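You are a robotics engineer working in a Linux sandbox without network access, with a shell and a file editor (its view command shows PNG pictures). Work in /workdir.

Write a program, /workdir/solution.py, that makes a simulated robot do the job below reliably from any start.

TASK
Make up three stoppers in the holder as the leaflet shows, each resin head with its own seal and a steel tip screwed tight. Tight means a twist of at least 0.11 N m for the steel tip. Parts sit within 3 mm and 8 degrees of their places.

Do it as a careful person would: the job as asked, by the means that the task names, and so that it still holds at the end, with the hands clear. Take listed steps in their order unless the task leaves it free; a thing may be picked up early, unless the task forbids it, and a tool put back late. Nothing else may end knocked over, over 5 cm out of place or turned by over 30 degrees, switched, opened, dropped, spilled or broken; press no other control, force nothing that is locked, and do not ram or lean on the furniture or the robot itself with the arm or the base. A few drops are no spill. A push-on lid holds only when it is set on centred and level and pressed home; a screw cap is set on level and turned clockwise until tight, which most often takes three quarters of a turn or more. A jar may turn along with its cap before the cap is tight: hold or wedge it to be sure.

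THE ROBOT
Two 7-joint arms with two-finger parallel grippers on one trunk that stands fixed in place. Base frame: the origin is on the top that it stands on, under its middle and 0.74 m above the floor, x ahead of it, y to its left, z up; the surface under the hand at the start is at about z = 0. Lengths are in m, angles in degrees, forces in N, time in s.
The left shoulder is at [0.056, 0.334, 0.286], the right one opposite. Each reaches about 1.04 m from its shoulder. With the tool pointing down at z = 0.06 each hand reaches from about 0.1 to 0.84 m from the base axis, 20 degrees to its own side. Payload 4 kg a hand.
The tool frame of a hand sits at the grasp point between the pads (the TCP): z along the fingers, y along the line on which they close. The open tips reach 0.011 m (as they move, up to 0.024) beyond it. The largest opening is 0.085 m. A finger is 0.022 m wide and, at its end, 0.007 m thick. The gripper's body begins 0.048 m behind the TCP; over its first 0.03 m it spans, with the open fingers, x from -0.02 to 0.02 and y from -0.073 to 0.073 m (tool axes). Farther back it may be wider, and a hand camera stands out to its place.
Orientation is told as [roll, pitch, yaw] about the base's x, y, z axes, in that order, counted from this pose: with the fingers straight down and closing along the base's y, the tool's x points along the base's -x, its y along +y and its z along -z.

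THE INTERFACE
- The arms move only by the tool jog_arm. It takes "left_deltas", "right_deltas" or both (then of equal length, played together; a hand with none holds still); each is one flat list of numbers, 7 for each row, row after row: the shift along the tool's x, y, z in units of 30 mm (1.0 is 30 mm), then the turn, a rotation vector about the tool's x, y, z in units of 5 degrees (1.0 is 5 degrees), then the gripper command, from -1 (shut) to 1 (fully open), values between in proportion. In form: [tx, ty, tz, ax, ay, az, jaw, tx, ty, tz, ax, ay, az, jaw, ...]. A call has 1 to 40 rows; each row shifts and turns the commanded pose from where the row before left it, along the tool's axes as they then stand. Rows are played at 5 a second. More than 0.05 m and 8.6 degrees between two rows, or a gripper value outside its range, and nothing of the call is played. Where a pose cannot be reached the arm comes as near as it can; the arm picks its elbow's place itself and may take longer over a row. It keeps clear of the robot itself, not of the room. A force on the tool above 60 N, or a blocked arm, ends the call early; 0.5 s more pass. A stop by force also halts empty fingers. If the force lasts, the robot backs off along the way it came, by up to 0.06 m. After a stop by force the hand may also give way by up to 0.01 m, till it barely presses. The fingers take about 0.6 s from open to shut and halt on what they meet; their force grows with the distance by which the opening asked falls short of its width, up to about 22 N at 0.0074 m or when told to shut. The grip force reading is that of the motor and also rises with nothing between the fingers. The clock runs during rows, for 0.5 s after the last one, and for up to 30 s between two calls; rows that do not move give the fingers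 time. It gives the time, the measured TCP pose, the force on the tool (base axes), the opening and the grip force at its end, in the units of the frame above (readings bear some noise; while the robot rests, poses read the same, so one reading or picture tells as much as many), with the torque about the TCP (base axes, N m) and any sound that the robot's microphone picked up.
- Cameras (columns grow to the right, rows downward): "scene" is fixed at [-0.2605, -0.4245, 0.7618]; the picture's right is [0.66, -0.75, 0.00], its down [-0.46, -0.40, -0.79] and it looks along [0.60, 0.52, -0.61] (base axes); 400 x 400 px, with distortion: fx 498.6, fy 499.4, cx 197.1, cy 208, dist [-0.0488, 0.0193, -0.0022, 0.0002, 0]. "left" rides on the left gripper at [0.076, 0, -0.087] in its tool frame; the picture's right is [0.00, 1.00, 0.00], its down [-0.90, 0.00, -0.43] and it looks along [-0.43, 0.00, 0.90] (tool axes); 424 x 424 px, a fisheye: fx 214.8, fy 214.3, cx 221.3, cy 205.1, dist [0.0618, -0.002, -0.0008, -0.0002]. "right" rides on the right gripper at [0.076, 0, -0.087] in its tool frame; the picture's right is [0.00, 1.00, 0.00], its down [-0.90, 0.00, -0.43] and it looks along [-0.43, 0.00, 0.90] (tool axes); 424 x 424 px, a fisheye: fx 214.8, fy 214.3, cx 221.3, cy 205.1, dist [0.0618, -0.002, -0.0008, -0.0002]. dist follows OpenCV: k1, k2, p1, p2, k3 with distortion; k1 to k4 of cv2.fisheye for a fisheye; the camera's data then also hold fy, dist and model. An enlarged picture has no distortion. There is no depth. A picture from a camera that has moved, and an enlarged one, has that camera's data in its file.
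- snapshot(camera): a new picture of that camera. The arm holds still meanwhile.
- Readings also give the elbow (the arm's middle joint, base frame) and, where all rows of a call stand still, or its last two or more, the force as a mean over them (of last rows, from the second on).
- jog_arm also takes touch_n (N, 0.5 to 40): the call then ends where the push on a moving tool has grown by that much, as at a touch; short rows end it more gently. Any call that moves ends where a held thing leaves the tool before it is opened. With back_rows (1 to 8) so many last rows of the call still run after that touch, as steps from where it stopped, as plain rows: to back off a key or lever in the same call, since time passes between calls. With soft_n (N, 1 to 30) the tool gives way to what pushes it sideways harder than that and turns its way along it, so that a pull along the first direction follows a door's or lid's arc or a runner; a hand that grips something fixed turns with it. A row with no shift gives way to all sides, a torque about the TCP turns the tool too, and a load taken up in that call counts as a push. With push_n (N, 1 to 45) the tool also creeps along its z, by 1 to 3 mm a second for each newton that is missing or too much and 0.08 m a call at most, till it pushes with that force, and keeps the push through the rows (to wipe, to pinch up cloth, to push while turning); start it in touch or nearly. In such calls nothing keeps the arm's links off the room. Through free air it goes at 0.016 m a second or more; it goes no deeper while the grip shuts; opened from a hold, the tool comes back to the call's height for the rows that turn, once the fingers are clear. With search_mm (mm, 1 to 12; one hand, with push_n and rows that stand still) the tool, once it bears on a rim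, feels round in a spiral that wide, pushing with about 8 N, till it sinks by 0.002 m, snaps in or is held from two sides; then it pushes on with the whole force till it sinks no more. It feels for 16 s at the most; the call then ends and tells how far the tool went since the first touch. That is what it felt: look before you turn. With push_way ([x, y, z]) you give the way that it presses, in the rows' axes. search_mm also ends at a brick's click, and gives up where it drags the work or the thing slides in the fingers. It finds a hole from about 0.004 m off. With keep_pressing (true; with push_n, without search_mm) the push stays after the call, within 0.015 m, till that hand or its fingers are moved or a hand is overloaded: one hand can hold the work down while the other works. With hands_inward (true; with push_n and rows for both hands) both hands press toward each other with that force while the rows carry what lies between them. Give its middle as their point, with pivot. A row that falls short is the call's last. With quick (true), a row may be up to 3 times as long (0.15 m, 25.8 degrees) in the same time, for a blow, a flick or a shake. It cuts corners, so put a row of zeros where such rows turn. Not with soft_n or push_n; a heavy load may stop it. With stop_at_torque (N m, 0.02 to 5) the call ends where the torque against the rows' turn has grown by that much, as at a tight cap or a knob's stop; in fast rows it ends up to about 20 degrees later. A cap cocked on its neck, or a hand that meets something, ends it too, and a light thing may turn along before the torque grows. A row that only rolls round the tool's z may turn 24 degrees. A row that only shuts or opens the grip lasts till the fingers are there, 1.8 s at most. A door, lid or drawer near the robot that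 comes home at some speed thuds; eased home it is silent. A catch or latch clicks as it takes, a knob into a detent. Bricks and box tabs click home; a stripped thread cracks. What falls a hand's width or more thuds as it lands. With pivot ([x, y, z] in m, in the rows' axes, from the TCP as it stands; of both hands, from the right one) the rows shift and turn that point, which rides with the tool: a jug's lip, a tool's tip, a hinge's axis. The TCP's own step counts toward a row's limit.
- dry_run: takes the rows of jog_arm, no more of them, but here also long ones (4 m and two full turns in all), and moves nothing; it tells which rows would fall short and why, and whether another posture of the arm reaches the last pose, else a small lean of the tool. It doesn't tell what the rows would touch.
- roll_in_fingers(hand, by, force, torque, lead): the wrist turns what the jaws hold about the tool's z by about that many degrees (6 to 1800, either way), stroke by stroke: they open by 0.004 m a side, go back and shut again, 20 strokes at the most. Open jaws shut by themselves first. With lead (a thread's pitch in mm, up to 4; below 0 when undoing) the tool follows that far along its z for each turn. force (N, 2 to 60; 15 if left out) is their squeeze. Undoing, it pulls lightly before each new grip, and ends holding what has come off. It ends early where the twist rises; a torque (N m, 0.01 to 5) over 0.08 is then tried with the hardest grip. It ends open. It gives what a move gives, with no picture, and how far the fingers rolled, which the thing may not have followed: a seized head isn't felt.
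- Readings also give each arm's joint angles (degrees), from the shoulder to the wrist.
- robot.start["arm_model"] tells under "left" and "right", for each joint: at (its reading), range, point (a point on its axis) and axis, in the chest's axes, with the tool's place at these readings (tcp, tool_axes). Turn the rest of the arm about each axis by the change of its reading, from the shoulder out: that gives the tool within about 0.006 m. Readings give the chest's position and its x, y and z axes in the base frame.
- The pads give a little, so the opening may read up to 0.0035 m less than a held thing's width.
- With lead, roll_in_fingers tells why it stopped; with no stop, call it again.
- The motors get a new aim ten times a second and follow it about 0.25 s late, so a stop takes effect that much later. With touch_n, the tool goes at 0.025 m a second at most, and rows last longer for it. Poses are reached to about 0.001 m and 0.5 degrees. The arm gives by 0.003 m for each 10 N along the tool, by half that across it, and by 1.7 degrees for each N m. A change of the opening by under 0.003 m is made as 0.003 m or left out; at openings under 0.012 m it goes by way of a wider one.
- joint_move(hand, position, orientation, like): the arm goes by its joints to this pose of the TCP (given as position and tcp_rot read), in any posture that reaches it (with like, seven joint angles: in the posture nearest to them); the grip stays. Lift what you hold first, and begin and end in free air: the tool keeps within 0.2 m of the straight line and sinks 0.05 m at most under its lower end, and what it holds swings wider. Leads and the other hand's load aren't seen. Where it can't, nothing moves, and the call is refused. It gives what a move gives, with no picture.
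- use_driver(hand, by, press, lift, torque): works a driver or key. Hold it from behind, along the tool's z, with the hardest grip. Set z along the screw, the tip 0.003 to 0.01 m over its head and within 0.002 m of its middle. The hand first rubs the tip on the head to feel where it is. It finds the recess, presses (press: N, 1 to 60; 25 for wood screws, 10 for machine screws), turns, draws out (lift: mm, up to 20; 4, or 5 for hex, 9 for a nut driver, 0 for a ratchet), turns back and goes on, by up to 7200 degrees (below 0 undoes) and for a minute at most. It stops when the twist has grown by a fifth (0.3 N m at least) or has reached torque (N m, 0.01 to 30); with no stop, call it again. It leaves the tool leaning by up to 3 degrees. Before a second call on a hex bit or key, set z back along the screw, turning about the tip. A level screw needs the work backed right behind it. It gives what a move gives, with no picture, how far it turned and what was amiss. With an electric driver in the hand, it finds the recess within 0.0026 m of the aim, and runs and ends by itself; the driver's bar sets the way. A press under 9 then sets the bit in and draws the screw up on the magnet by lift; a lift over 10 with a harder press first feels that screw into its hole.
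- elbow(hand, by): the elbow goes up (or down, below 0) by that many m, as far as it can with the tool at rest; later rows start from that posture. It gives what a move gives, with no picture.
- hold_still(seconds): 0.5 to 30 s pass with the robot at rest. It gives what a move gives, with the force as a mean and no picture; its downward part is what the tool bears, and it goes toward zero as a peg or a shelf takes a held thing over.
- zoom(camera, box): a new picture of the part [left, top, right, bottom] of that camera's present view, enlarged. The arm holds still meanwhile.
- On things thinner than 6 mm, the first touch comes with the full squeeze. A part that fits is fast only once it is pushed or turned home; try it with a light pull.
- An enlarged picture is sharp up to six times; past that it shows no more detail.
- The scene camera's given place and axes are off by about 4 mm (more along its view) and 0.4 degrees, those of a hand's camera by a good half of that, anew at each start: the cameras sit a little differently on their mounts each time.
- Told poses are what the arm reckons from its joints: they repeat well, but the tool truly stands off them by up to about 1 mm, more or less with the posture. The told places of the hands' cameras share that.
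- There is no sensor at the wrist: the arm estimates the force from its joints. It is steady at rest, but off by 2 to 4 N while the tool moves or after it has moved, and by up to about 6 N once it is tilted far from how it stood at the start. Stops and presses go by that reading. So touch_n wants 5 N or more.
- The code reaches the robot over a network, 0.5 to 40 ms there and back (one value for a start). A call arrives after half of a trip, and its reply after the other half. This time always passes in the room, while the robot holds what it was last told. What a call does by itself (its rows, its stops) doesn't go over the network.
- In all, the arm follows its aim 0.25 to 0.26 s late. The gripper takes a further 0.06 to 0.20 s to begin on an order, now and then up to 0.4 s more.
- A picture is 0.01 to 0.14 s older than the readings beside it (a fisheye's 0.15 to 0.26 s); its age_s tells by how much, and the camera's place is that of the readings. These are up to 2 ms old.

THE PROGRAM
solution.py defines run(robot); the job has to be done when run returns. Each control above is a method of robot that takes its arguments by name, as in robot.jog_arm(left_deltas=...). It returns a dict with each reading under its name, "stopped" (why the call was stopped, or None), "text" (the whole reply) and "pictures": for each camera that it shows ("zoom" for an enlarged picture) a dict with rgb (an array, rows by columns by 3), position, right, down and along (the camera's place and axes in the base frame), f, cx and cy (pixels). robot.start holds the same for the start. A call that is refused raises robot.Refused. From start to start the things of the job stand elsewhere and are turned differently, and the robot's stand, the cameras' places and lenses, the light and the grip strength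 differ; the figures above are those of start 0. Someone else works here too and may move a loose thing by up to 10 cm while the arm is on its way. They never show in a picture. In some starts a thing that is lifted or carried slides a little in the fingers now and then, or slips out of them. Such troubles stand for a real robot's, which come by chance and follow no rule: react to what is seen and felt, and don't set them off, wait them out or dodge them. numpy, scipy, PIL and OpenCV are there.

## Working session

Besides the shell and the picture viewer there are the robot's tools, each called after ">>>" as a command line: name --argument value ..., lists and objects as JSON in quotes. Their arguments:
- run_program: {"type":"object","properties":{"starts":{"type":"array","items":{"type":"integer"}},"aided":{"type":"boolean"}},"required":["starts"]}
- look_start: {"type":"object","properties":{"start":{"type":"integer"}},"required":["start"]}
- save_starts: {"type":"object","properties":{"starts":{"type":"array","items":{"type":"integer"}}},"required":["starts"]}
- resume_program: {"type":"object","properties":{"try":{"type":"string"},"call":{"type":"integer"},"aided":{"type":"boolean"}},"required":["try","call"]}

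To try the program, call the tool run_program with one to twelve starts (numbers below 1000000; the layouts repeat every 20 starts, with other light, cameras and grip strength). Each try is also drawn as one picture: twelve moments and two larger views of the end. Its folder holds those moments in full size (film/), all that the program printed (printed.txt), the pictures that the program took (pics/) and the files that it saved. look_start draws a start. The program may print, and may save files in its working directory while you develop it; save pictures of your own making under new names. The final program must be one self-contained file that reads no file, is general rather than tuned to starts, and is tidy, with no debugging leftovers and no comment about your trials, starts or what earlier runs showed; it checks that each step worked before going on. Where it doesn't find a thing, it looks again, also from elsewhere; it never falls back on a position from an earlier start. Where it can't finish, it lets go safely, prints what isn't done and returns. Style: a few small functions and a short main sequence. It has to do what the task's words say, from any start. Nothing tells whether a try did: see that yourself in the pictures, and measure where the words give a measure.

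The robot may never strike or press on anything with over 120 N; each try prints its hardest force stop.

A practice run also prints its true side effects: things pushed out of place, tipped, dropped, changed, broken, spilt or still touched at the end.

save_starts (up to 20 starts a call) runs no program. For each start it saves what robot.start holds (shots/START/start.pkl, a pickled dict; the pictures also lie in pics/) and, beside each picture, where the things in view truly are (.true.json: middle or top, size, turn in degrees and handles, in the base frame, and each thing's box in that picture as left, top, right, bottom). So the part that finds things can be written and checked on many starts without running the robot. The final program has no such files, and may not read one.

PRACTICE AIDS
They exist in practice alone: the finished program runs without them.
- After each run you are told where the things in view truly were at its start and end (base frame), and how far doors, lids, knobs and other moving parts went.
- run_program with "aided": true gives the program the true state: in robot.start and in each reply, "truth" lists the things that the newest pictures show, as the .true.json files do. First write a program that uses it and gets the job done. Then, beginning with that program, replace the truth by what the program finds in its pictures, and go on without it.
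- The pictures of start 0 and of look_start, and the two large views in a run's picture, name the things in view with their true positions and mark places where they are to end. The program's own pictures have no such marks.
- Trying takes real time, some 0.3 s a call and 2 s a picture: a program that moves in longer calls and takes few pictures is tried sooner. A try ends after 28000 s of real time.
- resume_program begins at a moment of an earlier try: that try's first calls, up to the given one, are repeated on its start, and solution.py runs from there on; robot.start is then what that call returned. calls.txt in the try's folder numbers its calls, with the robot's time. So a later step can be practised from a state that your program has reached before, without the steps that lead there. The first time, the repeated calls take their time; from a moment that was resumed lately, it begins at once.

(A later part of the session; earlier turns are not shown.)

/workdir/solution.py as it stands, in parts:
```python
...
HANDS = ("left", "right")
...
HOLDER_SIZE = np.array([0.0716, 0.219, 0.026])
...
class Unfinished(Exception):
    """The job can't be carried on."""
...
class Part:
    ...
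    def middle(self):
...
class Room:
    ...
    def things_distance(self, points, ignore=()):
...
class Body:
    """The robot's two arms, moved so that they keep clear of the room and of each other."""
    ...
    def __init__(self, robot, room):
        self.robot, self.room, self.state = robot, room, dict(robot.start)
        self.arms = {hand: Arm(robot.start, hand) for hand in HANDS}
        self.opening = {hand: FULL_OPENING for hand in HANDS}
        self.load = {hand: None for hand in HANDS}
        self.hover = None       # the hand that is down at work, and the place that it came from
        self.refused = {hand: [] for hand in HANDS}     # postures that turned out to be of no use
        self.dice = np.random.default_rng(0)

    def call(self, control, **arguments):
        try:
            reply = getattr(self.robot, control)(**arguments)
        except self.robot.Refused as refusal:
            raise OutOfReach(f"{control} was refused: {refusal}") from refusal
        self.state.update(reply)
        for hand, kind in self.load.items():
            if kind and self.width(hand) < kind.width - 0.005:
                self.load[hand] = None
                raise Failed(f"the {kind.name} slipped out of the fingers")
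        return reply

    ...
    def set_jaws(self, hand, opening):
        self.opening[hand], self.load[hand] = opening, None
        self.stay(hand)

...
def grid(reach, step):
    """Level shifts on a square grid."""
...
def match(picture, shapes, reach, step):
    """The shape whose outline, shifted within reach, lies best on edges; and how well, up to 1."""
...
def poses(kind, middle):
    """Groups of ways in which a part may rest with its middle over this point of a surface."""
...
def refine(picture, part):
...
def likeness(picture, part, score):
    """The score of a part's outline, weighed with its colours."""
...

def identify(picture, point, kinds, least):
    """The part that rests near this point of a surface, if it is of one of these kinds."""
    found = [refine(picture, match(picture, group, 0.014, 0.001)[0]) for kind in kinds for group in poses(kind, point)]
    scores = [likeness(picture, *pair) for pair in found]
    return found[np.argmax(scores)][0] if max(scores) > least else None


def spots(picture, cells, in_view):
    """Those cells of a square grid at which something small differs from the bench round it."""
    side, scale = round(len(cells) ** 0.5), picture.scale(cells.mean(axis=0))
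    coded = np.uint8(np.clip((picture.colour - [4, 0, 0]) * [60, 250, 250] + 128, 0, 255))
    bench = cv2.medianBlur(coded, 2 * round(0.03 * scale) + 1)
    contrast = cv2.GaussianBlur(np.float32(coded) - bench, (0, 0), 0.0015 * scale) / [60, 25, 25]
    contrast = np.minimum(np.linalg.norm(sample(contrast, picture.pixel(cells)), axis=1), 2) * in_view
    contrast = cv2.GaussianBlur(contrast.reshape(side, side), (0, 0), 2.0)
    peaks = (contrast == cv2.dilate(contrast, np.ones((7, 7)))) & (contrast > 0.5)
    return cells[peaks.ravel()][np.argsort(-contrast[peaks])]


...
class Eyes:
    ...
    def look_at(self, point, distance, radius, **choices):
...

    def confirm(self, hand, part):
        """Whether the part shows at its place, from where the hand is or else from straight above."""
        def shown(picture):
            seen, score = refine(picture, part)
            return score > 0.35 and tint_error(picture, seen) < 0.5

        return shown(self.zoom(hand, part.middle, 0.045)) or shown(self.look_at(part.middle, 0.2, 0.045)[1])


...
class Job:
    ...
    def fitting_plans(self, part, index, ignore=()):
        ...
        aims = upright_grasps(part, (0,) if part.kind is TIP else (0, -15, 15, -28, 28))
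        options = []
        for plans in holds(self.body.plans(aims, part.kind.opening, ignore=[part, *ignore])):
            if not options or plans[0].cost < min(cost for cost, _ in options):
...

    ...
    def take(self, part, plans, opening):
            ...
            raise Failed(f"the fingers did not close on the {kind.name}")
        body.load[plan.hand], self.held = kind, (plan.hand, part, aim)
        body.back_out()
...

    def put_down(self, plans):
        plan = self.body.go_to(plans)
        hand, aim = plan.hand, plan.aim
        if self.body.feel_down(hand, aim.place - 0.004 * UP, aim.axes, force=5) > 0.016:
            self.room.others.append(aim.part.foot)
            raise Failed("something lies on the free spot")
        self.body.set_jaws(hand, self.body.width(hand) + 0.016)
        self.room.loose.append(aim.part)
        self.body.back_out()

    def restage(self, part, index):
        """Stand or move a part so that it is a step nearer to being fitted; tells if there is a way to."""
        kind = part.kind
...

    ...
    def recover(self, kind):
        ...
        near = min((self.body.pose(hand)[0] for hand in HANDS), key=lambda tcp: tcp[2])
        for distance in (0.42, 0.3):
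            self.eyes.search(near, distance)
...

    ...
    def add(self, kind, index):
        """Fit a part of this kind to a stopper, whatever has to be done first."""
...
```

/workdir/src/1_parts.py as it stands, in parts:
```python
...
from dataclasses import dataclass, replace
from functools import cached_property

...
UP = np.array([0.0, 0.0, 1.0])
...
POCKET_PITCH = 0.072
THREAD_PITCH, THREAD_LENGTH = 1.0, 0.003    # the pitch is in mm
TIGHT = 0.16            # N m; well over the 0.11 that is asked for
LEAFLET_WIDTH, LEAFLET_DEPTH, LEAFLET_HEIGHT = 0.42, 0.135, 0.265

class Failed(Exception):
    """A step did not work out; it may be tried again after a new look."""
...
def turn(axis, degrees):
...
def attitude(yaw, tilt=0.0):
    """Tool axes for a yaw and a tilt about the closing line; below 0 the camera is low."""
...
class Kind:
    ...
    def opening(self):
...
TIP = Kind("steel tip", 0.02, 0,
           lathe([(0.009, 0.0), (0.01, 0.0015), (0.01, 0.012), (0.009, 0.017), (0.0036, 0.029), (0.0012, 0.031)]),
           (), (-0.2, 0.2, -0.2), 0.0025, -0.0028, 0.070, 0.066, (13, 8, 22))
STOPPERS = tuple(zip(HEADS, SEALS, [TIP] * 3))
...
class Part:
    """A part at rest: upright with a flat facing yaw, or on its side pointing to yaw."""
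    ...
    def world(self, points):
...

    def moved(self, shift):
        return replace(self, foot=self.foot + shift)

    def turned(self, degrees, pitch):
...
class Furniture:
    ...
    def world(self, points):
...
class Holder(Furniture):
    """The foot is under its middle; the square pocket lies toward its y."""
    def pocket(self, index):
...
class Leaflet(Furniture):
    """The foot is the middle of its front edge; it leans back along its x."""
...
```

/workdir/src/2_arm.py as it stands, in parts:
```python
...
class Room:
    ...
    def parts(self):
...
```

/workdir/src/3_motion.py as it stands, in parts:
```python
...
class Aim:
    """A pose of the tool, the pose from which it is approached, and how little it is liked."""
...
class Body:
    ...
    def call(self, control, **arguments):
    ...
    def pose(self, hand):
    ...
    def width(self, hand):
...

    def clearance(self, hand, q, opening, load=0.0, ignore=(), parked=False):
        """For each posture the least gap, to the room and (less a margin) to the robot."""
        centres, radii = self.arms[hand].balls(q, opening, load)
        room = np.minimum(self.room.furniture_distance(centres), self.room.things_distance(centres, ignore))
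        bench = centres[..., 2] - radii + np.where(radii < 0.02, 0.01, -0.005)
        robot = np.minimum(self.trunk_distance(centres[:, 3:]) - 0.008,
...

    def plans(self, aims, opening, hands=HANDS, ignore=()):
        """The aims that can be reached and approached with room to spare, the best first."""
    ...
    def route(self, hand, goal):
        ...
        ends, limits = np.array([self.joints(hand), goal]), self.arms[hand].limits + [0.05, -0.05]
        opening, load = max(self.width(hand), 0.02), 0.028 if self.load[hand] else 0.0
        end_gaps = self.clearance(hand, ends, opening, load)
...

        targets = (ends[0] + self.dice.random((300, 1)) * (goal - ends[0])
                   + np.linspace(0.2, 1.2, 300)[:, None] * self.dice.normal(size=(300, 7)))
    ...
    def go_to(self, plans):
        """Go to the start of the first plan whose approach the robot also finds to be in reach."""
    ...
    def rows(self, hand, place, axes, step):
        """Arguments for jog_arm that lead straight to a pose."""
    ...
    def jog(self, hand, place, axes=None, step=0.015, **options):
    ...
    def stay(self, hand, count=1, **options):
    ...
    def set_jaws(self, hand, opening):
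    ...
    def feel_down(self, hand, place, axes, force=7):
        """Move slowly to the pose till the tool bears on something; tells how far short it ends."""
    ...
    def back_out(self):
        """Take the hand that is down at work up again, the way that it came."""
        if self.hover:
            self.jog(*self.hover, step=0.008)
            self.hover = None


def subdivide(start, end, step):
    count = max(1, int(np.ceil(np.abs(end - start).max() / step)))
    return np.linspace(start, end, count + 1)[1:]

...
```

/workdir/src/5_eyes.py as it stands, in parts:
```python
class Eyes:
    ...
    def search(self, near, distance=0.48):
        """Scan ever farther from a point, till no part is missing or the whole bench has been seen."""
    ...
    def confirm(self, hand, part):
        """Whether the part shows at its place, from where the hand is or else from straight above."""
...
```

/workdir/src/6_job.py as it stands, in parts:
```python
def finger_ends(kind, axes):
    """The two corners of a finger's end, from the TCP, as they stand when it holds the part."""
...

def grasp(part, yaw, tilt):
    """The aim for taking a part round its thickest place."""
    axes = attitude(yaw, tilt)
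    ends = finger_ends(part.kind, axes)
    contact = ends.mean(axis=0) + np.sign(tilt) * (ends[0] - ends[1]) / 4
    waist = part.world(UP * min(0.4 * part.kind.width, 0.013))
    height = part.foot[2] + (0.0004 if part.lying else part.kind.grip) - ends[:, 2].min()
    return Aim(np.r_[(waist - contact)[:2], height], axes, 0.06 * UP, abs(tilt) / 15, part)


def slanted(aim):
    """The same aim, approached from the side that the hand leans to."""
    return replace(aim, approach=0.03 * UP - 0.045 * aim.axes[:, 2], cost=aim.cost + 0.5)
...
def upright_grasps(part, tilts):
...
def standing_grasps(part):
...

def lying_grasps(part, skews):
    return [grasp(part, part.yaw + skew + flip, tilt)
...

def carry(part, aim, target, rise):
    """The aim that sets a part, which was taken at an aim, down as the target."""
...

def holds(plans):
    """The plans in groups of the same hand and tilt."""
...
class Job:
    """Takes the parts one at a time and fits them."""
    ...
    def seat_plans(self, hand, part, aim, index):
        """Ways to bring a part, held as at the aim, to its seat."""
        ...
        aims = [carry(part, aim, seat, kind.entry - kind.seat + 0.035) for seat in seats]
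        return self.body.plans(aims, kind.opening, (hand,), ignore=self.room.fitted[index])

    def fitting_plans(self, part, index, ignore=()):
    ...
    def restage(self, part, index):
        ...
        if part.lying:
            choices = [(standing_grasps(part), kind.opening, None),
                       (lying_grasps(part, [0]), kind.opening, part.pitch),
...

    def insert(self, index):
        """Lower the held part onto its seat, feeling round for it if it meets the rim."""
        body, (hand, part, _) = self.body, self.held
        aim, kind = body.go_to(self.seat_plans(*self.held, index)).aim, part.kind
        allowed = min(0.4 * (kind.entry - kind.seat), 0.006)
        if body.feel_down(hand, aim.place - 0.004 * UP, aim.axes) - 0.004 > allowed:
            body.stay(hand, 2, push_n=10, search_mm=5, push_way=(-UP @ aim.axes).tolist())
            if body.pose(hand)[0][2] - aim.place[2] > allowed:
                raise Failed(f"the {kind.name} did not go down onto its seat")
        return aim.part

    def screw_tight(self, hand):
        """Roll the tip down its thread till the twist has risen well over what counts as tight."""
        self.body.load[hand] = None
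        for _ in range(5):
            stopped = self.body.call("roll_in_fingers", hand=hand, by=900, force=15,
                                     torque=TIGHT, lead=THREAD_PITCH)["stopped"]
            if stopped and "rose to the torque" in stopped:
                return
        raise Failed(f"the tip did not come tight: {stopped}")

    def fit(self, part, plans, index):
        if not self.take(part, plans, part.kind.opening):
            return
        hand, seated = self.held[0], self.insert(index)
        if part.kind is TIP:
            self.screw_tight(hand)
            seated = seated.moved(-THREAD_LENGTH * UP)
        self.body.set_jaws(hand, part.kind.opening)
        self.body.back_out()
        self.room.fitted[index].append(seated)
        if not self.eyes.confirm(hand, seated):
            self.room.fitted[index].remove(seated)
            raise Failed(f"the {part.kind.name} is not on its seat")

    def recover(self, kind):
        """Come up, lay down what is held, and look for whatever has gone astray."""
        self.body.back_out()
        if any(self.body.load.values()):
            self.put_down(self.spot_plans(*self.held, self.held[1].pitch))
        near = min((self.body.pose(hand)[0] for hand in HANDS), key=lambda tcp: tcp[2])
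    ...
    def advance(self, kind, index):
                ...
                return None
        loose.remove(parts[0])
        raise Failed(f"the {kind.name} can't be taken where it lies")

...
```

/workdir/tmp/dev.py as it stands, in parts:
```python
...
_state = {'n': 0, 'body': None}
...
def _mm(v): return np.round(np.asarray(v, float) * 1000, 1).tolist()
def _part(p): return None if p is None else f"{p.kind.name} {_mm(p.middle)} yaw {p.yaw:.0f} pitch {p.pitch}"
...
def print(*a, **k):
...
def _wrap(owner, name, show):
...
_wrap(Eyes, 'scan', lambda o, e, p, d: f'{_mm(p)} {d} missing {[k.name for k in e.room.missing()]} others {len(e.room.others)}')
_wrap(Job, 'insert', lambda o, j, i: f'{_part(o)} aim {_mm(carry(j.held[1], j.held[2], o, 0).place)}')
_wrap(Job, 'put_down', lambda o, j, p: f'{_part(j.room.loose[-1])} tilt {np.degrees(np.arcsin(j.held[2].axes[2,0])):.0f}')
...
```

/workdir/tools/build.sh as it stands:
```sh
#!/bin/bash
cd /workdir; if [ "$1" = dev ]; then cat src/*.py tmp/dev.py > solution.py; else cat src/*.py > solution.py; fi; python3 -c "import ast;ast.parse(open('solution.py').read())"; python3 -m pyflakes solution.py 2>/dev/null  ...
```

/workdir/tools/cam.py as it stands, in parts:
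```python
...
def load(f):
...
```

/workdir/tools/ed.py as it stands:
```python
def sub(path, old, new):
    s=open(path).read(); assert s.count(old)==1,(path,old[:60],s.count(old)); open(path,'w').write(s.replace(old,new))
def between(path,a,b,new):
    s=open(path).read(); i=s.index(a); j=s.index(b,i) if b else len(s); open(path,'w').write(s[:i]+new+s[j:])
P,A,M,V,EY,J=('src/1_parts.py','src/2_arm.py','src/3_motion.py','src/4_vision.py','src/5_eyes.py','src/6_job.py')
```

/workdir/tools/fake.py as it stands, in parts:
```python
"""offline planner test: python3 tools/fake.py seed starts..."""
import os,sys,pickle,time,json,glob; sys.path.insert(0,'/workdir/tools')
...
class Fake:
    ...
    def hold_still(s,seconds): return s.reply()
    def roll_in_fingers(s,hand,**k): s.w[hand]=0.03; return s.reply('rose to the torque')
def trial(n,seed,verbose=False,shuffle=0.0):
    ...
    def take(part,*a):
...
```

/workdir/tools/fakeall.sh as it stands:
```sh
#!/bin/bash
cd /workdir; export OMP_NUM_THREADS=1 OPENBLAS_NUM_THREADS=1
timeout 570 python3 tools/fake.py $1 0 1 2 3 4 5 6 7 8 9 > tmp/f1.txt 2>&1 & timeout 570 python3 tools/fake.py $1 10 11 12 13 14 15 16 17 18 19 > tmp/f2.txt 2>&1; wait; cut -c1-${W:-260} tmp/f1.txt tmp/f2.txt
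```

```bash
cd /workdir && grep -e IDENTIFY -e SCAN -e PRINT -e CALIB -e SURVEY runs/019_start8/log.txt | sed -e 's/cpu.*//' | cut -c1-200 | awk -F'[][]' '$2<62 || ($2>332 && $2<372)'
```

```text
[11] SURVEY Holder(foot=array([ 0.222, -0.075,  0.   ]), yaw=0.0) Leaflet(foot=array([ 0.372, -0.157,  0.   ]), yaw=12.5) 
[51] CALIBRATE [220.1, -75.6, 0.0] 0.10 [[1.8, 2.4, 0.8], [-1.1, 0.1, -4.8]] 
[55] IDENTIFY at [146.1, 108.4, 0.0] -> eight-sided head [146.6, 107.7, 13.0] yaw 3 pitch None score 0.64 TRUE eight-sided resin head [147.0, 109.0, 28.0] 138.0 0 
[56] IDENTIFY at [74.1, 80.4, 0.0] -> six-sided head [73.1, 85.4, 13.0] yaw 32 pitch None score 0.54 TRUE six-sided resin head [73.0, 87.0, 28.0] -119.0 0 
[57] IDENTIFY at [18.1, -87.6, 0.0] -> red seal [19.1, -88.1, 11.0] yaw 0 pitch None score 0.85 TRUE ribbed seal [20.0, -87.0, 11.0] 131.0 0 
[58] IDENTIFY at [82.1, -123.6, 0.0] -> white seal [84.6, -122.5, 11.0] yaw 0 pitch None score 0.70 TRUE ribbed seal [85.0, -121.0, 11.0] 112.0 0 
[59] IDENTIFY at [98.1, -175.6, 0.0] -> black seal [98.6, -174.6, 11.0] yaw 0 pitch None score 0.81 TRUE ribbed seal [99.0, -173.0, 11.0] -79.0 0 
[60] IDENTIFY at [298.1, -163.6, 0.0] -> steel tip [296.1, -167.1, 9.0] yaw 276 pitch 13 score 0.47 TRUE steel tip [298.0, -166.0, 9.0] -133.0 103 
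[61] IDENTIFY at [70.1, -59.6, 0.0] -> steel tip [75.6, -60.6, 9.3] yaw 3 pitch 8 score 0.66 TRUE steel tip [76.0, -59.0, 9.0] 3.0 98 
[333] PRINT Trying again: the steel tip can't be taken where it lies.
[337] IDENTIFY at [170.1, -40.6, 0.0] -> steel tip [165.2, -40.3, 9.0] yaw 135 pitch 13 score 0.70 TRUE steel tip [165.0, -41.0, 9.0] 84.0 103 
[338] IDENTIFY at [70.1, -16.6, 0.0] -> None  
[338] SCAN [170.1, -100.6, 0.0] 0.42 missing [] others 2 
[338] PRINT Trying again: the steel tip can't be taken where it lies.
[348] IDENTIFY at [120.1, -407.6, 0.0] -> None  
[348] SCAN [20.1, -475.6, 0.0] 0.42 missing ['steel tip'] others 3 
[351] SCAN [245.1, -425.6, 0.0] 0.42 missing ['steel tip'] others 3 
[356] SCAN [45.1, -250.6, 0.0] 0.42 missing ['steel tip'] others 3 
[362] IDENTIFY at [544.1, -546.6, 0.0] -> None TRUE lid [565.0, -555.0, 173.0] -115.0 0 TRUE spray can [565.0, -555.0, 89.0] -115.0 0 
[363] IDENTIFY at [508.1, -358.6, 0.0] -> None  
[363] SCAN [420.1, -450.6, 0.0] 0.42 missing ['steel tip'] others 4 
[367] IDENTIFY at [167.1, -43.6, 0.0] -> steel tip [165.1, -42.3, 9.3] yaw 134 pitch 8 score 0.52 TRUE steel tip [165.0, -41.0, 9.0] 84.0 103 
[367] SCAN [295.1, -175.6, 0.0] 0.42 missing [] others 4 
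[367] PRINT Trying again: the steel tip can't be taken where it lies.
```

```bash
cd /workdir && awk -F'[][]' '$2>=122 && $2<=160' runs/019_start8/log.txt | grep -v joint_move | sed -e 's/stopped in row [0-9]* (.* hand): the force on the tool changed.*/TOUCH/' -e 's/cpu.*//' | cut -c1-330
```

```text
[128] jog_arm left  t=225 [98.4, -174.3, 87.3] [0, 0, -15] w 34.3 F [1.1, 2.7, 1.4]  
[129] IDENTIFY at [98.6, -174.6, 0.0] -> black seal [100.4, -172.5, 11.0] yaw 0 pitch None score 0.77 TRUE ribbed seal [99.0, -173.0, 11.0] -79.0 0 
[130] jog_arm left {'touch_n': 7} t=230 [100.8, -173.3, 26.4] [0, 0, -15] w 34.3 F [0.9, 3.2, 0.9]  
[131] jog_arm left  t=231 [100.8, -173.3, 26.2] [0, 0, -15] w 21.6 F [0.8, 3.7, 0.8]  
[132] jog_arm left  t=233 [99.4, -174.6, 87.9] [0, 0, -15] w 21.6 F [0.9, 2.8, -0.7]  
[136] jog_arm left {'touch_n': 7} t=240 [219.9, -3.6, 96.2] [0, 0, 30] w 21.6 F [-0.6, 3.3, 1.7] TOUCH
[137] jog_arm left {'touch_n': 7} t=241 [220.0, -4.0, 96.2] [0, 0, 30] w 21.6 F [0.5, 2.7, 1.6] TOUCH
[138] jog_arm left {'push_n': 10, 'search_mm': 5} t=258 [221.8, -2.6, 91.9] [0, 0, 30] w 21.6 F [0.4, 1.8, 0.2]  
[138]     left joints allow a turn about the tool's z of: [160.0, -270.0] | the left tool went since the first touch: [0.0016, 0.0015, -0.0042] [61.8, 27.4, -2.4, 118.0, 1.4, 35.0, 84.6]
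[138] PRINT Trying again: the black seal did not go down onto its seat.
[139] jog_arm left  t=260 [220.1, -3.3, 132.9] [0, 0, 30] w 21.6 F [1.3, 2.5, -1.8]  
[143] jog_arm left {'touch_n': 5} t=268 [129.7, -165.9, 26.1] [0, 0, 25] w 21.6 F [0.5, 1.3, 1.5] TOUCH
[144] jog_arm left  t=269 [129.7, -165.9, 26.0] [0, 0, 25] w 37.5 F [0.5, 1.4, 1.2]  
[145] jog_arm left  t=271 [130.6, -165.1, 86.6] [0, 0, 25] w 37.5 F [0.6, 4.1, -0.2]  
[145] PUT_DOWN black seal [130.1, -165.6, 11.0] yaw 40 pitch None tilt 0 
[148] jog_arm left  t=273 [130.1, -166.1, 87.3] [0, 0, 25] w 34.3 F [1.6, 2.8, -0.4]  
[149] IDENTIFY at [130.1, -165.6, 0.0] -> black seal [128.7, -166.1, 11.0] yaw 0 pitch None score 0.72 TRUE ribbed seal [128.0, -167.0, 11.0] -38.0 0 
[150] jog_arm left {'touch_n': 7} t=278 [128.2, -166.4, 26.1] [0, 0, 25] w 34.3 F [0.9, 1.7, 3.1]  
[151] jog_arm left  t=279 [128.2, -166.3, 26.0] [0, 0, 25] w 21.6 F [1.1, 1.9, 2.8]  
[152] jog_arm left  t=281 [130.1, -166.1, 87.9] [0, 0, 25] w 21.6 F [0.1, 2.9, -0.7]  
[156] jog_arm left {'touch_n': 7} t=290 [219.7, -3.5, 66.5] [0, 0, 30] w 21.6 F [1.6, 2.1, 3.7]  
[156] INSERT black seal [219.9, -3.6, 52.0] yaw 45 pitch None aim [219.9, -3.6, 68.3] 
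[157] jog_arm left  t=290 [219.7, -3.4, 65.2] [0, 0, 30] w 34.3 F [1.4, 1.2, -0.3]  
[158] jog_arm left  t=293 [220.0, -4.5, 132.6] [0, 0, 30] w 34.3 F [0.3, 1.6, -0.5]  
[159] CONFIRM black seal [0.0, 1.3, 0.0] 0.59 tint 0.14
[159] ADD DONE black seal 0 
```

```bash
cd /workdir && grep -h -B3 INSERT runs/019_*/log.txt | grep -e touch_n -e INSERT -e push_n | python3 -c "
import sys,re
last=None;n=0;rows={}
for l in sys.stdin:
    if 'INSERT' in l:
        k=re.search(r'INSERT (.*?) \[',l)[1].split()[-1]; aim=eval(re.search(r'aim (\[.*?\])',l)[1]); p=eval(re.search(r't=\d+ (\[.*?\])',last)[1])
        rows.setdefault(k,[]).append('%.1f%s'%(p[2]-aim[2],'S' if 'push_n' in last else '' if 'stopped' in last else 'n'))
    else: last=l
for k,v in rows.items(): print(k,' '.join(v))
"; grep -h CONFIRM runs/019_*/log.txt | awk '{print $3,$4,$(NF-2),$NF}' | sort | awk '{k=$1" "$2; a[k]=a[k]" "$3"/"$4} END{for(k in a) print k,a[k]}'
```

```text
head 0.1 0.3n -0.3n 0.0 -0.3 4.3 0.3 0.7 -0.7S -1.2n -1.1n -0.7 0.2 0.1 -0.1 0.4S 0.0 -1.2 -0.1 -1.0 -0.1 -0.8 0.1 -0.4n -0.7 0.1 0.4 -0.2 0.1 0.0
seal 0.2n -0.9n -0.4 0.6 -0.3 -0.9S -0.3 -1.1 -1.1n -1.4S -0.6S -0.7 -0.8 -1.4S -1.6n -0.4n -1.2 -1.6S -1.1 -1.7n 0.0S -0.3 -0.8 -0.8 -1.3n -1.6 -3.1S -1.8n -0.3 0.3S
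tip -0.8 -0.3n -1.4n -0.9n -0.4n -0.4n -1.0 -0.3 -1.2n -0.9 0.0 -0.4 -1.3n -1.4 0.1 -0.3 -0.8 -1.2n -1.6 -0.6 -0.3 0.1 -1.5 -1.0 -1.5n -2.0S -0.2 -1.4
red seal  0.62/0.18 0.63/0.15 0.63/0.16 0.66/0.22 0.67/0.16 0.68/0.10 0.69/0.16 0.69/0.20 0.70/0.04 0.85/0.05
steel tip  0.47/0.19 0.48/0.15 0.48/0.22 0.48/0.23 0.53/0.13 0.53/0.14 0.53/0.19 0.54/0.13 0.55/0.12 0.55/0.13 0.56/0.24 0.57/0.21 0.59/0.22 0.60/0.15 0.67/0.11 0.68/0.11 0.68/0.17 0.70/0.09 0.70/0.12 0.70/0.14 0.72/0.08 0.72/0.09 0.72/0.12 0.72/0.14 0.74/0.08 0.74/0.18
square head  0.42/0.20 0.47/0.21 0.48/0.17 0.50/0.20 0.51/0.19 0.52/0.16 0.54/0.19 0.55/0.14 0.55/0.18 0.56/0.18
white seal  0.49/0.10 0.51/0.05 0.51/0.16 0.52/0.19 0.54/0.10 0.54/0.14 0.54/0.16 0.56/0.19 0.56/0.21 0.60/0.24
six-sided head  0.39/0.25 0.44/0.21 0.47/0.13 0.49/0.19 0.49/0.22 0.50/0.19 0.51/0.16 0.51/0.20 0.52/0.22 0.55/0.20
eight-sided head  0.45/0.27 0.48/0.30 0.51/0.28 0.53/0.16 0.54/0.23 0.55/0.19 0.56/0.14 0.58/0.21 0.59/0.17 0.61/0.18
black seal  0.59/0.14 0.64/0.17 0.64/0.18 0.65/0.15 0.65/0.18 0.66/0.15 0.67/0.13 0.67/0.19 0.68/0.26 0.70/0.14
```

```bash
cd /workdir && cat > tmp/e3.py <<'EOF'
import sys; sys.path.insert(0,'tools')
from ed import *
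# routes keep above anything small
sub(M,'ignore=(), parked=False):\n        """For each posture','ignore=(), parked=False, floor=0.0):\n        """For each posture')
sub(M,'bench = centres[..., 2] - radii + np','bench = centres[..., 2] - radii - floor + np')
between(M,'''        opening, load = max(self.width(hand), 0.02)''','''        targets = ''','''        bulk = {"load": 0.028} if self.load[hand] else {"floor": 0.045}
        gaps = partial(self.clearance, hand, opening=max(self.width(hand), 0.02), **bulk)
        end_gaps = gaps(ends)

        def advance(start, end):
            q = subdivide(start, end, 0.05)
            needed = (end_gaps - 0.003 + 0.05 * np.abs(q[:, None] - ends).max(axis=2)).min(axis=1)
            return q[np.logical_and.accumulate(gaps(q) > np.minimum(needed, 0.025))]

''')
sub(P,'import cached_property','import cached_property, partial')
between(M,'''        if self.hover:
            self.jog(*self.hover''','''def subdivide''','''        if self.hover:
            if self.jog(*self.hover, step=0.008)["stopped"]:
                self.call("elbow", hand=self.hover[0], by=0.05)
                self.jog(*self.hover, step=0.008)
            self.hover = None


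''')
# grasps centred across the jaws, at any skew
between(J,'def grasp(part','def slanted','''def grasp(part, yaw, tilt):
    """The aim for taking a part round its thickest place."""
    axes = attitude(yaw, tilt)
    ends, across = finger_ends(part.kind, axes), axes[:, 1]
    contact = ends.mean(axis=0) + np.sign(tilt) * (ends[0] - ends[1]) / 4
    waist = part.world(UP * min(0.4 * part.kind.width, 0.013))
    waist += across * (np.mean(part.extent(across)) - waist @ across)
    height = part.foot[2] + (0.0004 if part.lying else part.kind.grip) - ends[:, 2].min()
    return Aim(np.r_[(waist - contact)[:2], height], axes, 0.06 * UP, abs(tilt) / 15, part)


''')
between(J,'def lying_grasps','def carry','''def lying_grasps(part, skew):
    """The aims for taking a lying part as it lies, with the jaws this much askew, and the opening for them."""
    aims = [grasp(part, part.yaw + yaw, tilt)
            for yaw in {skew, -skew, 180 + skew, 180 - skew} for tilt in (0, -10, 10, -22, 22, -38, 38)]
    return aims, np.ptp(part.extent(aims[0].axes[:, 1])) + 0.011


''')
sub(P,'''    def moved(self, shift):
        return replace(self, foot=self.foot + shift)
''','''    def extent(self, direction):
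        """From where to where the body reaches in this direction."""
        reach = self.world(self.kind.body) @ direction
        return reach.min(), reach.max()

    def moved(self, shift):
        return replace(self, foot=self.foot + shift)
''')
between(J,'''            choices = [(standing_grasps(part), kind.opening, None),''','''        else:''','''            choices = [(standing_grasps(part), kind.opening, None)]
            choices += [(*lying_grasps(part, skew), part.pitch) for skew in (0, 15, 30, 90, 45, 75, 60)]
''')
sub(J,'''        return self.body.plans(aims, kind.opening, (hand,), ignore=self.room.fitted[index])
''','''        plans = self.body.plans(aims, kind.opening, (hand,), ignore=self.room.fitted[index])
        return roomy(plans) if kind is TIP else plans
''')
sub(J,'''def holds(plans):''','''def roomy(plans):
    """The plans in which the arm is unfolded enough to roll the wrist to and fro."""
    return [plan for plan in plans if plan.posture[3] < np.radians(122)]


def holds(plans):''')
between(J,'    def insert(self','    def recover(','''    def insert(self, index):
        """Lower the held part onto its seat, feeling round for it if it meets the rim."""
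        body, (hand, part, _) = self.body, self.held
        aim, kind = body.go_to(self.seat_plans(*self.held, index)).aim, part.kind
        place, allowed = aim.place, min(0.4 * (kind.entry - kind.seat), 0.006)
        for attempt in range(3):
            if attempt:
                body.stay(hand, 2, push_n=10, search_mm=5, push_way=(-UP @ aim.axes).tolist())
                place = np.r_[body.pose(hand)[0][:2], place[2]]
            if body.pose(hand)[0][2] > place[2] + allowed:
                body.feel_down(hand, place - 0.004 * UP, aim.axes)
            if body.pose(hand)[0][2] < place[2] + allowed:
                return aim.part
        raise Failed(f"the {kind.name} did not go down onto its seat")

    def screw_tight(self, hand, tip):
        """Roll the tip down its thread till the twist is well over what counts as tight; tells with which hand."""
        body, turned = self.body, 0.0
        body.load[hand] = None
        for torque in (0.16, 0.16, 0.15, 0.14, 0.13):
            reply = body.call("roll_in_fingers", hand=hand, by=900, torque=torque, lead=THREAD_PITCH)
            turned += reply.get("fingers rolled", 0.0)
            if reply["stopped"] and "rose to the torque" in reply["stopped"]:
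                if turned > 200 * THREAD_TURNS:
                    return hand
                break
            if reply["stopped"] and "shut on nothing" in reply["stopped"]:
                raise Failed("the steel tip is not on its stud")
            if reply["stopped"]:
                hand = self.reach_anew(hand, tip)
        body.call("roll_in_fingers", hand=hand, by=-1500, lead=-THREAD_PITCH)
        body.opening[hand], body.load[hand] = 0.0, TIP
        self.held = hand, tip, Aim(*body.pose(hand), np.zeros(3))
        raise Failed("the steel tip did not run down its thread")

    def reach_anew(self, hand, tip):
        """Bring open fingers round a tip that is on its stud, in a fresh posture; tells with which hand."""
        body = self.body
        body.set_jaws(hand, TIP.opening)
        body.back_out()
        plan = body.go_to(roomy(body.plans(upright_grasps(tip, [0]), TIP.opening, ignore=sum(self.room.fitted, []))))
        body.set_jaws(plan.hand, TIP.opening)
        body.feel_down(plan.hand, plan.aim.place, plan.aim.axes)
        return plan.hand

    def fit(self, part, plans, index):
        if not self.take(part, plans, part.kind.opening):
            return
        hand, seated = self.held[0], self.insert(index)
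        if part.kind is TIP:
            hand = self.screw_tight(hand, seated)
            seated = seated.moved(-THREAD_TURNS * THREAD_PITCH / 1000 * UP)
        self.body.set_jaws(hand, part.kind.opening)
        self.body.back_out()
        self.room.fitted[index].append(seated)
        if not self.eyes.confirm(hand, seated):
            self.room.fitted[index].remove(seated)
            raise Failed(f"the {part.kind.name} is not on its seat")

''')
between(P,'THREAD_PITCH, THREAD_LENGTH','LEAFLET_WIDTH','''THREAD_PITCH, THREAD_TURNS = 1.0, 3     # the pitch is in mm
''')
sub(J,'''        loose.remove(parts[0])
        raise''','''        if not self.room.others:
            loose.remove(parts[0])
        self.room.others = []
        raise''')
sub('tools/fake.py',"return s.reply('rose to the torque')","return {**s.reply('rose to the torque'),'fingers rolled':1000}")
EOF
python3 tmp/e3.py; tools/build.sh dev; cat > tmp/r3.py <<'EOF'
import sys; sys.path.insert(0,'/workdir/tools')
from fake import *
job=Job(Fake(8)); b=job.body; room=job.room
room.holder=Holder(np.array([0.22,-0.075,0]),0.0); room.leaflet=Leaflet(np.array([0.466,-0.136,0])-turn('z',13)@[0.0965,0,0],13)
for i,ks in enumerate(STOPPERS):
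    for k in ks[:3 if i<2 else 2]: room.fitted[i].append(Part(k,room.holder.pocket(i)+k.seat*UP))
for x in (0.165,0.170):
  for yaw in (*range(0,181,15),):
    part=Part(TIP,np.array([x,-0.041,0])).turned(yaw,8); room.loose=[part]
    if part.extent(np.array([1.,0,0]))[1]>0.1845: continue
    print(x,yaw,len(b.plans(standing_grasps(part),.032,ignore=[part])),[len(b.plans(*lying_grasps(part,s),ignore=[part])) for s in (0,15,30,45,60,75,90)])
EOF
python3 tmp/r3.py; tools/fakeall.sh 2 2>&1 | cut -c1-150 | grep -v "ok .*\[\]"
```

```text
0.165 0 0 [8, 20, 2, 0, 0, 0, 0]
0.165 15 0 [14, 10, 6, 0, 0, 0, 0]
0.165 30 0 [2, 16, 8, 6, 0, 0, 0]
0.165 45 0 [0, 2, 16, 8, 4, 0, 0]
0.165 60 0 [0, 0, 0, 16, 8, 0, 0]
0.165 75 0 [0, 0, 0, 0, 12, 8, 2]
0.165 90 0 [0, 0, 0, 0, 0, 4, 12]
0.165 105 0 [0, 0, 0, 0, 0, 10, 0]
0.165 120 0 [0, 0, 0, 0, 8, 0, 0]
0.165 135 0 [0, 0, 0, 8, 0, 0, 0]
0.165 150 0 [0, 0, 0, 0, 0, 0, 0]
0.165 165 0 [0, 0, 0, 0, 0, 0, 0]
0.165 180 0 [0, 0, 0, 0, 0, 0, 0]
0.17 30 0 [0, 4, 10, 2, 0, 0, 0]
0.17 45 0 [0, 0, 4, 10, 0, 0, 0]
0.17 60 0 [0, 0, 0, 0, 10, 0, 0]
0.17 75 0 [0, 0, 0, 0, 0, 10, 0]
0.17 90 0 [0, 0, 0, 0, 0, 0, 10]
0.17 105 0 [0, 0, 0, 0, 0, 0, 0]
```

```bash
cd /workdir && cat > tmp/e4.py <<'EOF'
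import sys; sys.path.insert(0,'tools')
from ed import *
sub(J,'''    return aims, np.ptp(''','''    aims += [replace(aim, place=aim.place + shift * np.cross(UP, aim.axes[:, 1]), cost=aim.cost + 0.5)
             for aim in aims for shift in (-0.006, 0.006)]
    return aims, np.ptp(''')
EOF
python3 tmp/e4.py; tools/build.sh dev; python3 tmp/r3.py | tail -11; for s in 3 4; do S=0.1 tools/fakeall.sh $s 2>&1 | cut -c1-200 | grep -v "ok .*\[\]"; done
```

```text
0.165 120 0 [0, 0, 0, 0, 16, 12, 0]
0.165 135 0 [0, 0, 2, 18, 4, 0, 0]
0.165 150 0 [0, 2, 10, 4, 0, 0, 0]
0.165 165 0 [0, 10, 0, 0, 0, 0, 0]
0.165 180 0 [10, 0, 0, 0, 0, 0, 0]
0.17 30 0 [2, 20, 26, 8, 0, 0, 0]
0.17 45 0 [0, 2, 20, 20, 4, 0, 0]
0.17 60 0 [0, 0, 0, 16, 18, 2, 0]
0.17 75 0 [0, 0, 0, 0, 16, 18, 2]
0.17 90 0 [0, 0, 0, 0, 0, 8, 22]
0.17 105 0 [0, 0, 0, 0, 0, 10, 6]
```

```bash
cd /workdir; tools/build.sh dev; cat >> solution.py <<'EOF'
_oc=Body.call; _n=[0]
def _call(b,control,**k):
    if control=='roll_in_fingers' and k['by']>0:
        _n[0]+=1
        if _n[0]==1:
            k['by']=400; r=dict(_oc(b,control,**k)); r['stopped']='the twist at the wrist rose to the torque asked for'; return r
        if _n[0]==2:
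            k['by']=500; r=dict(_oc(b,control,**k)); r['stopped']='the arm has no room for the strokes'; return r
    return _oc(b,control,**k)
Body.call=_call
EOF
```

```text
(no output)
```

>>> run_program --starts '[12,13]' --aided true

```text
start 12: the program ran to its end; ended at 951 s after 340 calls; force stops 0; side effects: none; picture: runs/020_start12/film.png
truly, at the start (base frame, m): square resin head middle [0.425, -0.091, 0.028], turned -164.0 degrees; ribbed seal middle [0.248, -0.381, 0.011], turned 117.0 degrees; six-sided resin head middle [0.333, 0.128, 0.028], turned 83.0 degrees; ribbed seal middle [0.378, -0.446, 0.011], turned -7.0 degrees; eight-sided resin head middle [0.142, -0.133, 0.028], turned -173.0 degrees; ribbed seal middle [0.248, -0.219, 0.011], turned -129.0 degrees; steel tip middle [0.44, -0.035, 0.009], turned 138.0 degrees; steel tip middle [0.293, -0.312, 0.009], turned 69.0 degrees; steel tip middle [0.217, -0.266, 0.009], turned 161.0 degrees; leaflet middle [0.616, -0.195, 0.133], turned -90.0 degrees; lid middle [0.665, -0.605, 0.173], turned -115.0 degrees; pouring funnel middle [0.44, 0.31, 0.027], turned 90.0 degrees; funnel block middle [0.44, 0.31, 0.01], turned -90.0 degrees; spray can middle [0.665, -0.605, 0.089], turned -115.0 degrees; thumb nut middle [0.335, 0.27, 0.008], turned 90.0 degrees
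truly, at the end (base frame, m): square resin head middle [0.32, -0.053, 0.043], turned -179.0 degrees; ribbed seal middle [0.32, -0.052, 0.052], turned 104.0 degrees; six-sided resin head middle [0.32, -0.125, 0.043], turned 151.0 degrees; ribbed seal middle [0.32, -0.125, 0.052], turned 8.0 degrees; eight-sided resin head middle [0.32, -0.197, 0.043], turned -135.0 degrees; ribbed seal middle [0.32, -0.197, 0.052], turned -115.0 degrees; steel tip middle [0.32, -0.053, 0.078], turned 65.0 degrees; steel tip middle [0.32, -0.197, 0.078], turned -179.0 degrees; steel tip middle [0.32, -0.125, 0.078], turned 94.0 degrees; faceted stopper pattern middle [0.265, 0.425, 0.023], turned -90.0 degrees
Trying again: the steel tip did not run down its thread.
All three stoppers are made up.

start 13: the program ran to its end; ended at 954 s after 339 calls; force stops 0; side effects: none; picture: runs/020_start13/film.png
truly, at the start (base frame, m): square resin head middle [0.247, -0.301, 0.028], turned -152.0 degrees; ribbed seal middle [0.208, -0.137, 0.011], turned 48.0 degrees; six-sided resin head middle [0.449, -0.089, 0.028], turned -76.0 degrees; ribbed seal middle [0.27, -0.381, 0.011], turned -76.0 degrees; eight-sided resin head middle [0.22, -0.229, 0.028], turned 147.0 degrees; ribbed seal middle [0.477, -0.285, 0.011], turned -1.0 degrees; steel tip middle [0.333, -0.503, 0.009], turned -147.0 degrees; steel tip middle [0.411, -0.46, 0.009], turned 30.0 degrees; steel tip middle [0.203, -0.412, 0.009], turned -123.0 degrees; leaflet middle [0.615, -0.263, 0.133], turned -89.0 degrees; lid middle [0.665, -0.705, 0.173], turned -115.0 degrees; spray can middle [0.665, -0.705, 0.089], turned -115.0 degrees; pouring funnel middle [0.44, 0.21, 0.027],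 turned 90.0 degrees; funnel block middle [0.44, 0.21, 0.01], turned -90.0 degrees; thumb nut middle [0.335, 0.17, 0.008], turned 90.0 degrees; gloss paint tin middle [0.635, -0.825, 0.059], turned -80.0 degrees
truly, at the end (base frame, m): square resin head middle [0.32, -0.153, 0.043], turned -180.0 degrees; ribbed seal middle [0.32, -0.153, 0.052], turned 44.0 degrees; six-sided resin head middle [0.32, -0.225, 0.043], turned -30.0 degrees; ribbed seal middle [0.32, -0.225, 0.052], turned -77.0 degrees; eight-sided resin head middle [0.32, -0.297, 0.043], turned 135.0 degrees; ribbed seal middle [0.321, -0.297, 0.052], turned -17.0 degrees; steel tip middle [0.32, -0.297, 0.078], turned 96.0 degrees; steel tip middle [0.32, -0.225, 0.078], turned 146.0 degrees; steel tip middle [0.32, -0.153, 0.078], turned -177.0 degrees
Trying again: the six-sided head is no longer where it was.
Trying again: the steel tip did not run down its thread.
All three stoppers are made up.
```

```bash
cd /workdir && n=$(grep -n "did not run" runs/020_start12/log.txt | cut -d: -f1); sed -n "$((n-4)),$((n+42))p" runs/020_start12/log.txt | grep -v joint_move | sed -e 's/stopped in row [0-9]* (.* hand): the force on the tool changed.*/TOUCH/' -e 's/cpu.*//' -e 's/ F \[[^]]*\]//' | cut -c1-190; grep "rolled" runs/020_start13/log.txt | cut -c1-120
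```

```text
[217] roll_in_fingers left {'by': 400, 'torque': 0.16} t=436 [320.8, -52.0, 89.2] [0, 0, -25] w 29.6  
[217]     fingers rolled: 400.0 | strokes: 4 [28.3, 44.0, -43.2, 99.9, 37.2, 51.0, 117.3]
[218] roll_in_fingers left {'by': -1500} t=464 [320.4, -52.3, 95.3] [0, 0, -75] w 19.4 it has come off its thread and is still held 
[218]     fingers rolled: -490.0 | strokes: 3 | stopped: it has come off its thread and is still held [79.3, 38.8, 36.9, 101.8, -30.3, 49.3, -133.0]
[218] PRINT Trying again: the steel tip did not run down its thread.
[219] jog_arm left  t=465 [319.1, -53.0, 131.7] [0, 0, -75] w 19.4  
[223] jog_arm left {'touch_n': 5} t=474 [200.5, -94.9, 25.6] [0, -1, -140] w 19.4  
[224] jog_arm left  t=474 [200.4, -94.8, 25.6] [0, -1, -140] w 35.7  
[225] jog_arm left  t=477 [200.5, -95.0, 89.5] [0, -1, -140] w 35.7  
[225] PUT_DOWN steel tip [199.9, -95.1, 15.5] yaw 160 pitch None tilt -1 
[228] jog_arm left  t=479 [200.0, -94.5, 85.9] [0, 0, -140] w 32.3  
[229] IDENTIFY at [199.9, -95.1, 0.0] -> steel tip [201.9, -94.9, 15.5] yaw 0 pitch None score 0.52 TRUE steel tip [200.0, -95.0, 16.0] 71.0 0 
[230] jog_arm left {'touch_n': 7} t=484 [202.7, -95.3, 25.0] [0, 0, -140] w 32.3  
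[231] jog_arm left  t=485 [202.8, -95.2, 25.0] [0, 0, -140] w 19.4  
[232] jog_arm left  t=487 [200.0, -94.3, 86.4] [0, 0, -140] w 19.4  
[236] jog_arm left {'touch_n': 7} t=494 [320.9, -54.3, 96.9] [0, 0, -135] w 19.4 TOUCH
[237] jog_arm left {'touch_n': 7} t=495 [320.8, -53.9, 96.7] [0, 0, -135] w 19.4 TOUCH
[238] jog_arm left {'push_n': 10, 'search_mm': 5} t=512 [319.2, -51.2, 90.3] [0, 0, -136] w 19.4  
[238]     left joints allow a turn about the tool's z of: [330.0, -130.0] | the left tool went since the first touch: [-0.002, 0.0034, -0.0065] [55.8, 35.4, 0.7, 101.3, -1.2, 43.0, -98.8]
[238] INSERT steel tip [320.0, -53.1, 81.5] yaw 165 pitch None aim [320.0, -53.1, 91.9] 
[239] roll_in_fingers left {'by': 500, 'torque': 0.16} t=546 [319.8, -52.3, 88.1] [0, 0, 84] w 29.6  
[239]     fingers rolled: 500.0 | strokes: 4 [37.2, 40.0, -28.6, 99.4, 24.6, 47.6, 18.4]
[240] jog_arm left  t=548 [319.8, -52.3, 88.1] [0, 0, 84] w 32.3  
[241] jog_arm left  t=549 [319.3, -52.4, 130.7] [0, 0, 84] w 32.3  
[244] jog_arm left  t=552 [320.0, -53.1, 152.2] [0, 0, 120] w 32.3  
[245] jog_arm left {'touch_n': 7} t=557 [320.1, -52.8, 91.4] [0, 0, 120] w 32.3  
[246] roll_in_fingers left {'by': 900, 'torque': 0.16} t=609 [320.1, -53.1, 89.7] [0, 0, 59] w 29.6 the twist at the wrist rose to the torque asked for 
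[246]     fingers rolled: 584.0 | strokes: 6 | stopped: the twist at the wrist rose to the torque asked for [40.0, 38.8, -24.2, 99.6, 20.9, 46.4, 46.5]
[247] jog_arm left  t=610 [320.1, -53.1, 89.7] [0, 0, 59] w 32.3  
[248] jog_arm left  t=612 [320.1, -53.6, 152.6] [0, 0, 59] w 32.3  
[249] CONFIRM steel tip [0.8, 0.0, 0.0] 0.66 tint 0.32
[249] ADD DONE steel tip 0 
[252] jog_arm left  t=616 [222.7, -263.0, 83.9] [0, 0, 30] w 32.3  
[253] IDENTIFY at [216.4, -267.1, 0.0] -> steel tip [217.9, -266.1, 9.3] yaw 211 pitch 8 score 0.57 TRUE steel tip [217.0, -266.0, 9.0] 161.0 103 
[254] jog_arm left {'touch_n': 7} t=620 [224.8, -262.0, 23.2] [0, 0, 31] w 32.3  
[255] jog_arm left  t=622 [224.6, -262.3, 24.1] [0, 0, 31] w 19.4  
[256] jog_arm left  t=624 [223.0, -262.5, 83.6] [0, 0, 31] w 19.4  
[260] jog_arm left {'touch_n': 5} t=633 [192.3, -182.6, 24.0] [0, 0, -20] w 19.4 TOUCH
[224]     fingers rolled: 400.0 | strokes: 3 [36.9, 54.2, -48.2, 80.8, 42.2, 63.6, 158.3]
[225]     fingers rolled: -490.0 | strokes: 3 | stopped: it has come off its thread and is still held [75.5, 45.1, 25.2,
[244]     fingers rolled: 500.0 | strokes: 4 [47.0, 47.7, -26.9, 81.5, 24.4, 56.2, 30.4]
[251]     fingers rolled: 591.0 | strokes: 6 | stopped: the twist at the wrist rose to the torque asked for [52.1, 46.0,
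[284]     fingers rolled: 900.0 | strokes: 6 [51.7, 55.6, -30.1, 65.2, 28.1, 65.2, 98.4]
[285]     fingers rolled: 211.0 | strokes: 3 | stopped: the twist at the wrist rose to the torque asked for [53.4, 54.7,
[331]     fingers rolled: 900.0 | strokes: 6 [61.1, 64.8, -21.5, 40.4, 19.7, 77.4, 105.7]
[332]     fingers rolled: 202.0 | strokes: 4 | stopped: the twist at the wrist rose to the torque asked for [62.2, 64.3,
```

```bash
cd /workdir && cat > tmp/e5.py <<'EOF'
import sys; sys.path.insert(0,'tools')
from ed import *
sub(M,'self.load = {hand: None for hand in HANDS}','self.load = {hand: 0.0 for hand in HANDS}       # the width of what a hand holds')
between(M,'''        for hand, kind in self.load.items():''','''        return reply''','''        for hand, load in self.load.items():
            if self.width(hand) < load - 0.004:
                self.load[hand] = self.width(hand) * (self.width(hand) > 0.004)
                raise Failed("the part slipped in the fingers")
''')
sub(M,'self.opening[hand], self.load[hand] = opening, None','self.opening[hand], self.load[hand] = opening, 0.0')
sub(J,'body.load[plan.hand], self.held = kind, (plan','body.load[plan.hand], self.held = body.width(plan.hand), (plan')
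sub(J,'body.load[hand] = None','body.load[hand] = 0.0')
between(J,'''        body.call("roll_in_fingers", hand=hand, by=-1500''','''        self.held = hand, tip''','''        if "come off" not in body.call("roll_in_fingers", hand=hand, by=-1500, lead=-THREAD_PITCH)["text"]:
            body.set_jaws(hand, TIP.opening)
            raise Unfinished("a steel tip neither comes tight nor comes off")
        body.opening[hand], body.load[hand] = 0.0, body.width(hand)
''')
between(J,'''    def put_down(''','''    def restage(''','''    def put_down(self, plans):
        body, plan = self.body, self.body.go_to(plans)
        hand, aim = plan.hand, plan.aim
        short = body.feel_down(hand, aim.place - 0.004 * UP, aim.axes, force=5)
        if short > 0.016 and body.width(hand) > aim.part.kind.width - 0.004:
            self.room.others.append(aim.part.foot)
            raise Failed("something lies on the free spot")
        body.set_jaws(hand, max(body.width(hand), aim.part.kind.width) + 0.016)
        self.room.loose.append(aim.part)
        body.back_out()

''')
between(V,'def identify(','def spots(','''def candidates(picture, point, kinds):
    """Parts of these kinds that might rest near this point of a surface, each with its likeness."""
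    found = [refine(picture, match(picture, group, 0.014, 0.001)[0]) for kind in kinds for group in poses(kind, point)]
    return [(part, likeness(picture, part, score)) for part, score in found]


def likeliest(found, least):
    return max([(None, least), *found], key=lambda pair: pair[1])[0]


def identify(picture, point, kinds, least):
    return likeliest(candidates(picture, point, kinds), least)


''')
sub(EY,'''    def confirm(self''','''    def search_holder(self, kind, least):
        """Look for a part that has fallen onto the holder, or straight onto a seat."""
        room, found = self.room, []
        for index, kinds in enumerate(STOPPERS):
            top, seat = (room.holder.pocket(index) + height * UP for height in (HOLDER_SIZE[2], kind.seat))
            with suppress(Failed):
                _, picture = self.look_at(top, 0.24, 0.065)
                found += [(part, score) for point in top + grid(0.025, 0.025)
                          for part, score in candidates(picture, point, [kind])
                          if room.things_distance(part.middle[None])[0] > 0]
                if kind in kinds[len(room.fitted[index]):][:1]:
                    found += [(part, score + 0.03) for part, score in candidates(picture, seat, [kind])
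                              if not part.lying and np.linalg.norm(part.foot - seat) < 0.003]
        room.loose += filter(None, [likeliest(found, least)])

    def confirm(self''')
between(J,'''        for distance in (0.42, 0.3):''','''    def advance(''','''        for distance, least in ((0.42, 0.4), (0.3, 0.25)):
            self.eyes.search(near, distance)
            for missing in self.room.missing():
                self.eyes.search_holder(missing, least)
            if any(part.kind is kind for part in self.room.loose):
                return
            self.room.others = []
        raise Unfinished(f"the {kind.name} was not found")

''')
sub(J,'''        options = []
        for plans in holds(self.body.plans(aims, part.kind.opening, ignore=[part, *ignore])):''','''        below = [other for other in self.room.fitted[index] if np.hypot(*(other.foot - part.foot)[:2]) < 0.006]
        options = []
        for plans in holds(self.body.plans(aims, part.kind.opening, ignore=[part, *below, *ignore])):''')
sub('tmp/dev.py','''_wrap(Job, 'insert',''','''_wrap(Eyes, 'search_holder', lambda o, e, k, l: f'{k.name} missing {[k.name for k in e.room.missing()]} {_part(e.room.loose[-1]) if e.room.loose else None} TRUE ' + str([(t['name'][:9], _mm(t['centre']), t['tilt']) for t in _state.get('truth') or [] if k.name.split()[-1] in t['name']]))
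_wrap(Job, 'insert',''')
EOF
python3 tmp/e5.py; cat > tmp/drop.py <<'EOF'
_og=Job.insert; _dropped=set(); _rng=None
def _ins(j,index):
    global _rng
    _rng=_rng or np.random.default_rng(int(abs(j.body.robot.start['left_position'][0])*1e4))
    hand,part,_=j.held; key=(part.kind.name,index)
    if key not in _dropped:
        _dropped.add(key)
        if _rng.random()<0.67:
            j.body.go_to(j.seat_plans(*j.held,index)); a=_rng.uniform(0,6.3); r=_rng.choice([0,0.006,0.015,0.03]); p=j.body.pose(hand)[0]+r*np.array([np.cos(a),np.sin(a),0])+(0.02*UP if r>0.01 else 0)
            j.body.jog(hand,p); j.body.set_jaws(hand,part.kind.opening); raise Failed(f'TEST DROP {part.kind.name} {r}')
    return _og(j,index)
Job.insert=_ins
EOF
tools/build.sh dev; cat tmp/drop.py >> solution.py; python3 tools/fake.py 1 9
```

```text
9 1 ok  takes 12 calls 167 short 0 cpu 17 []
```

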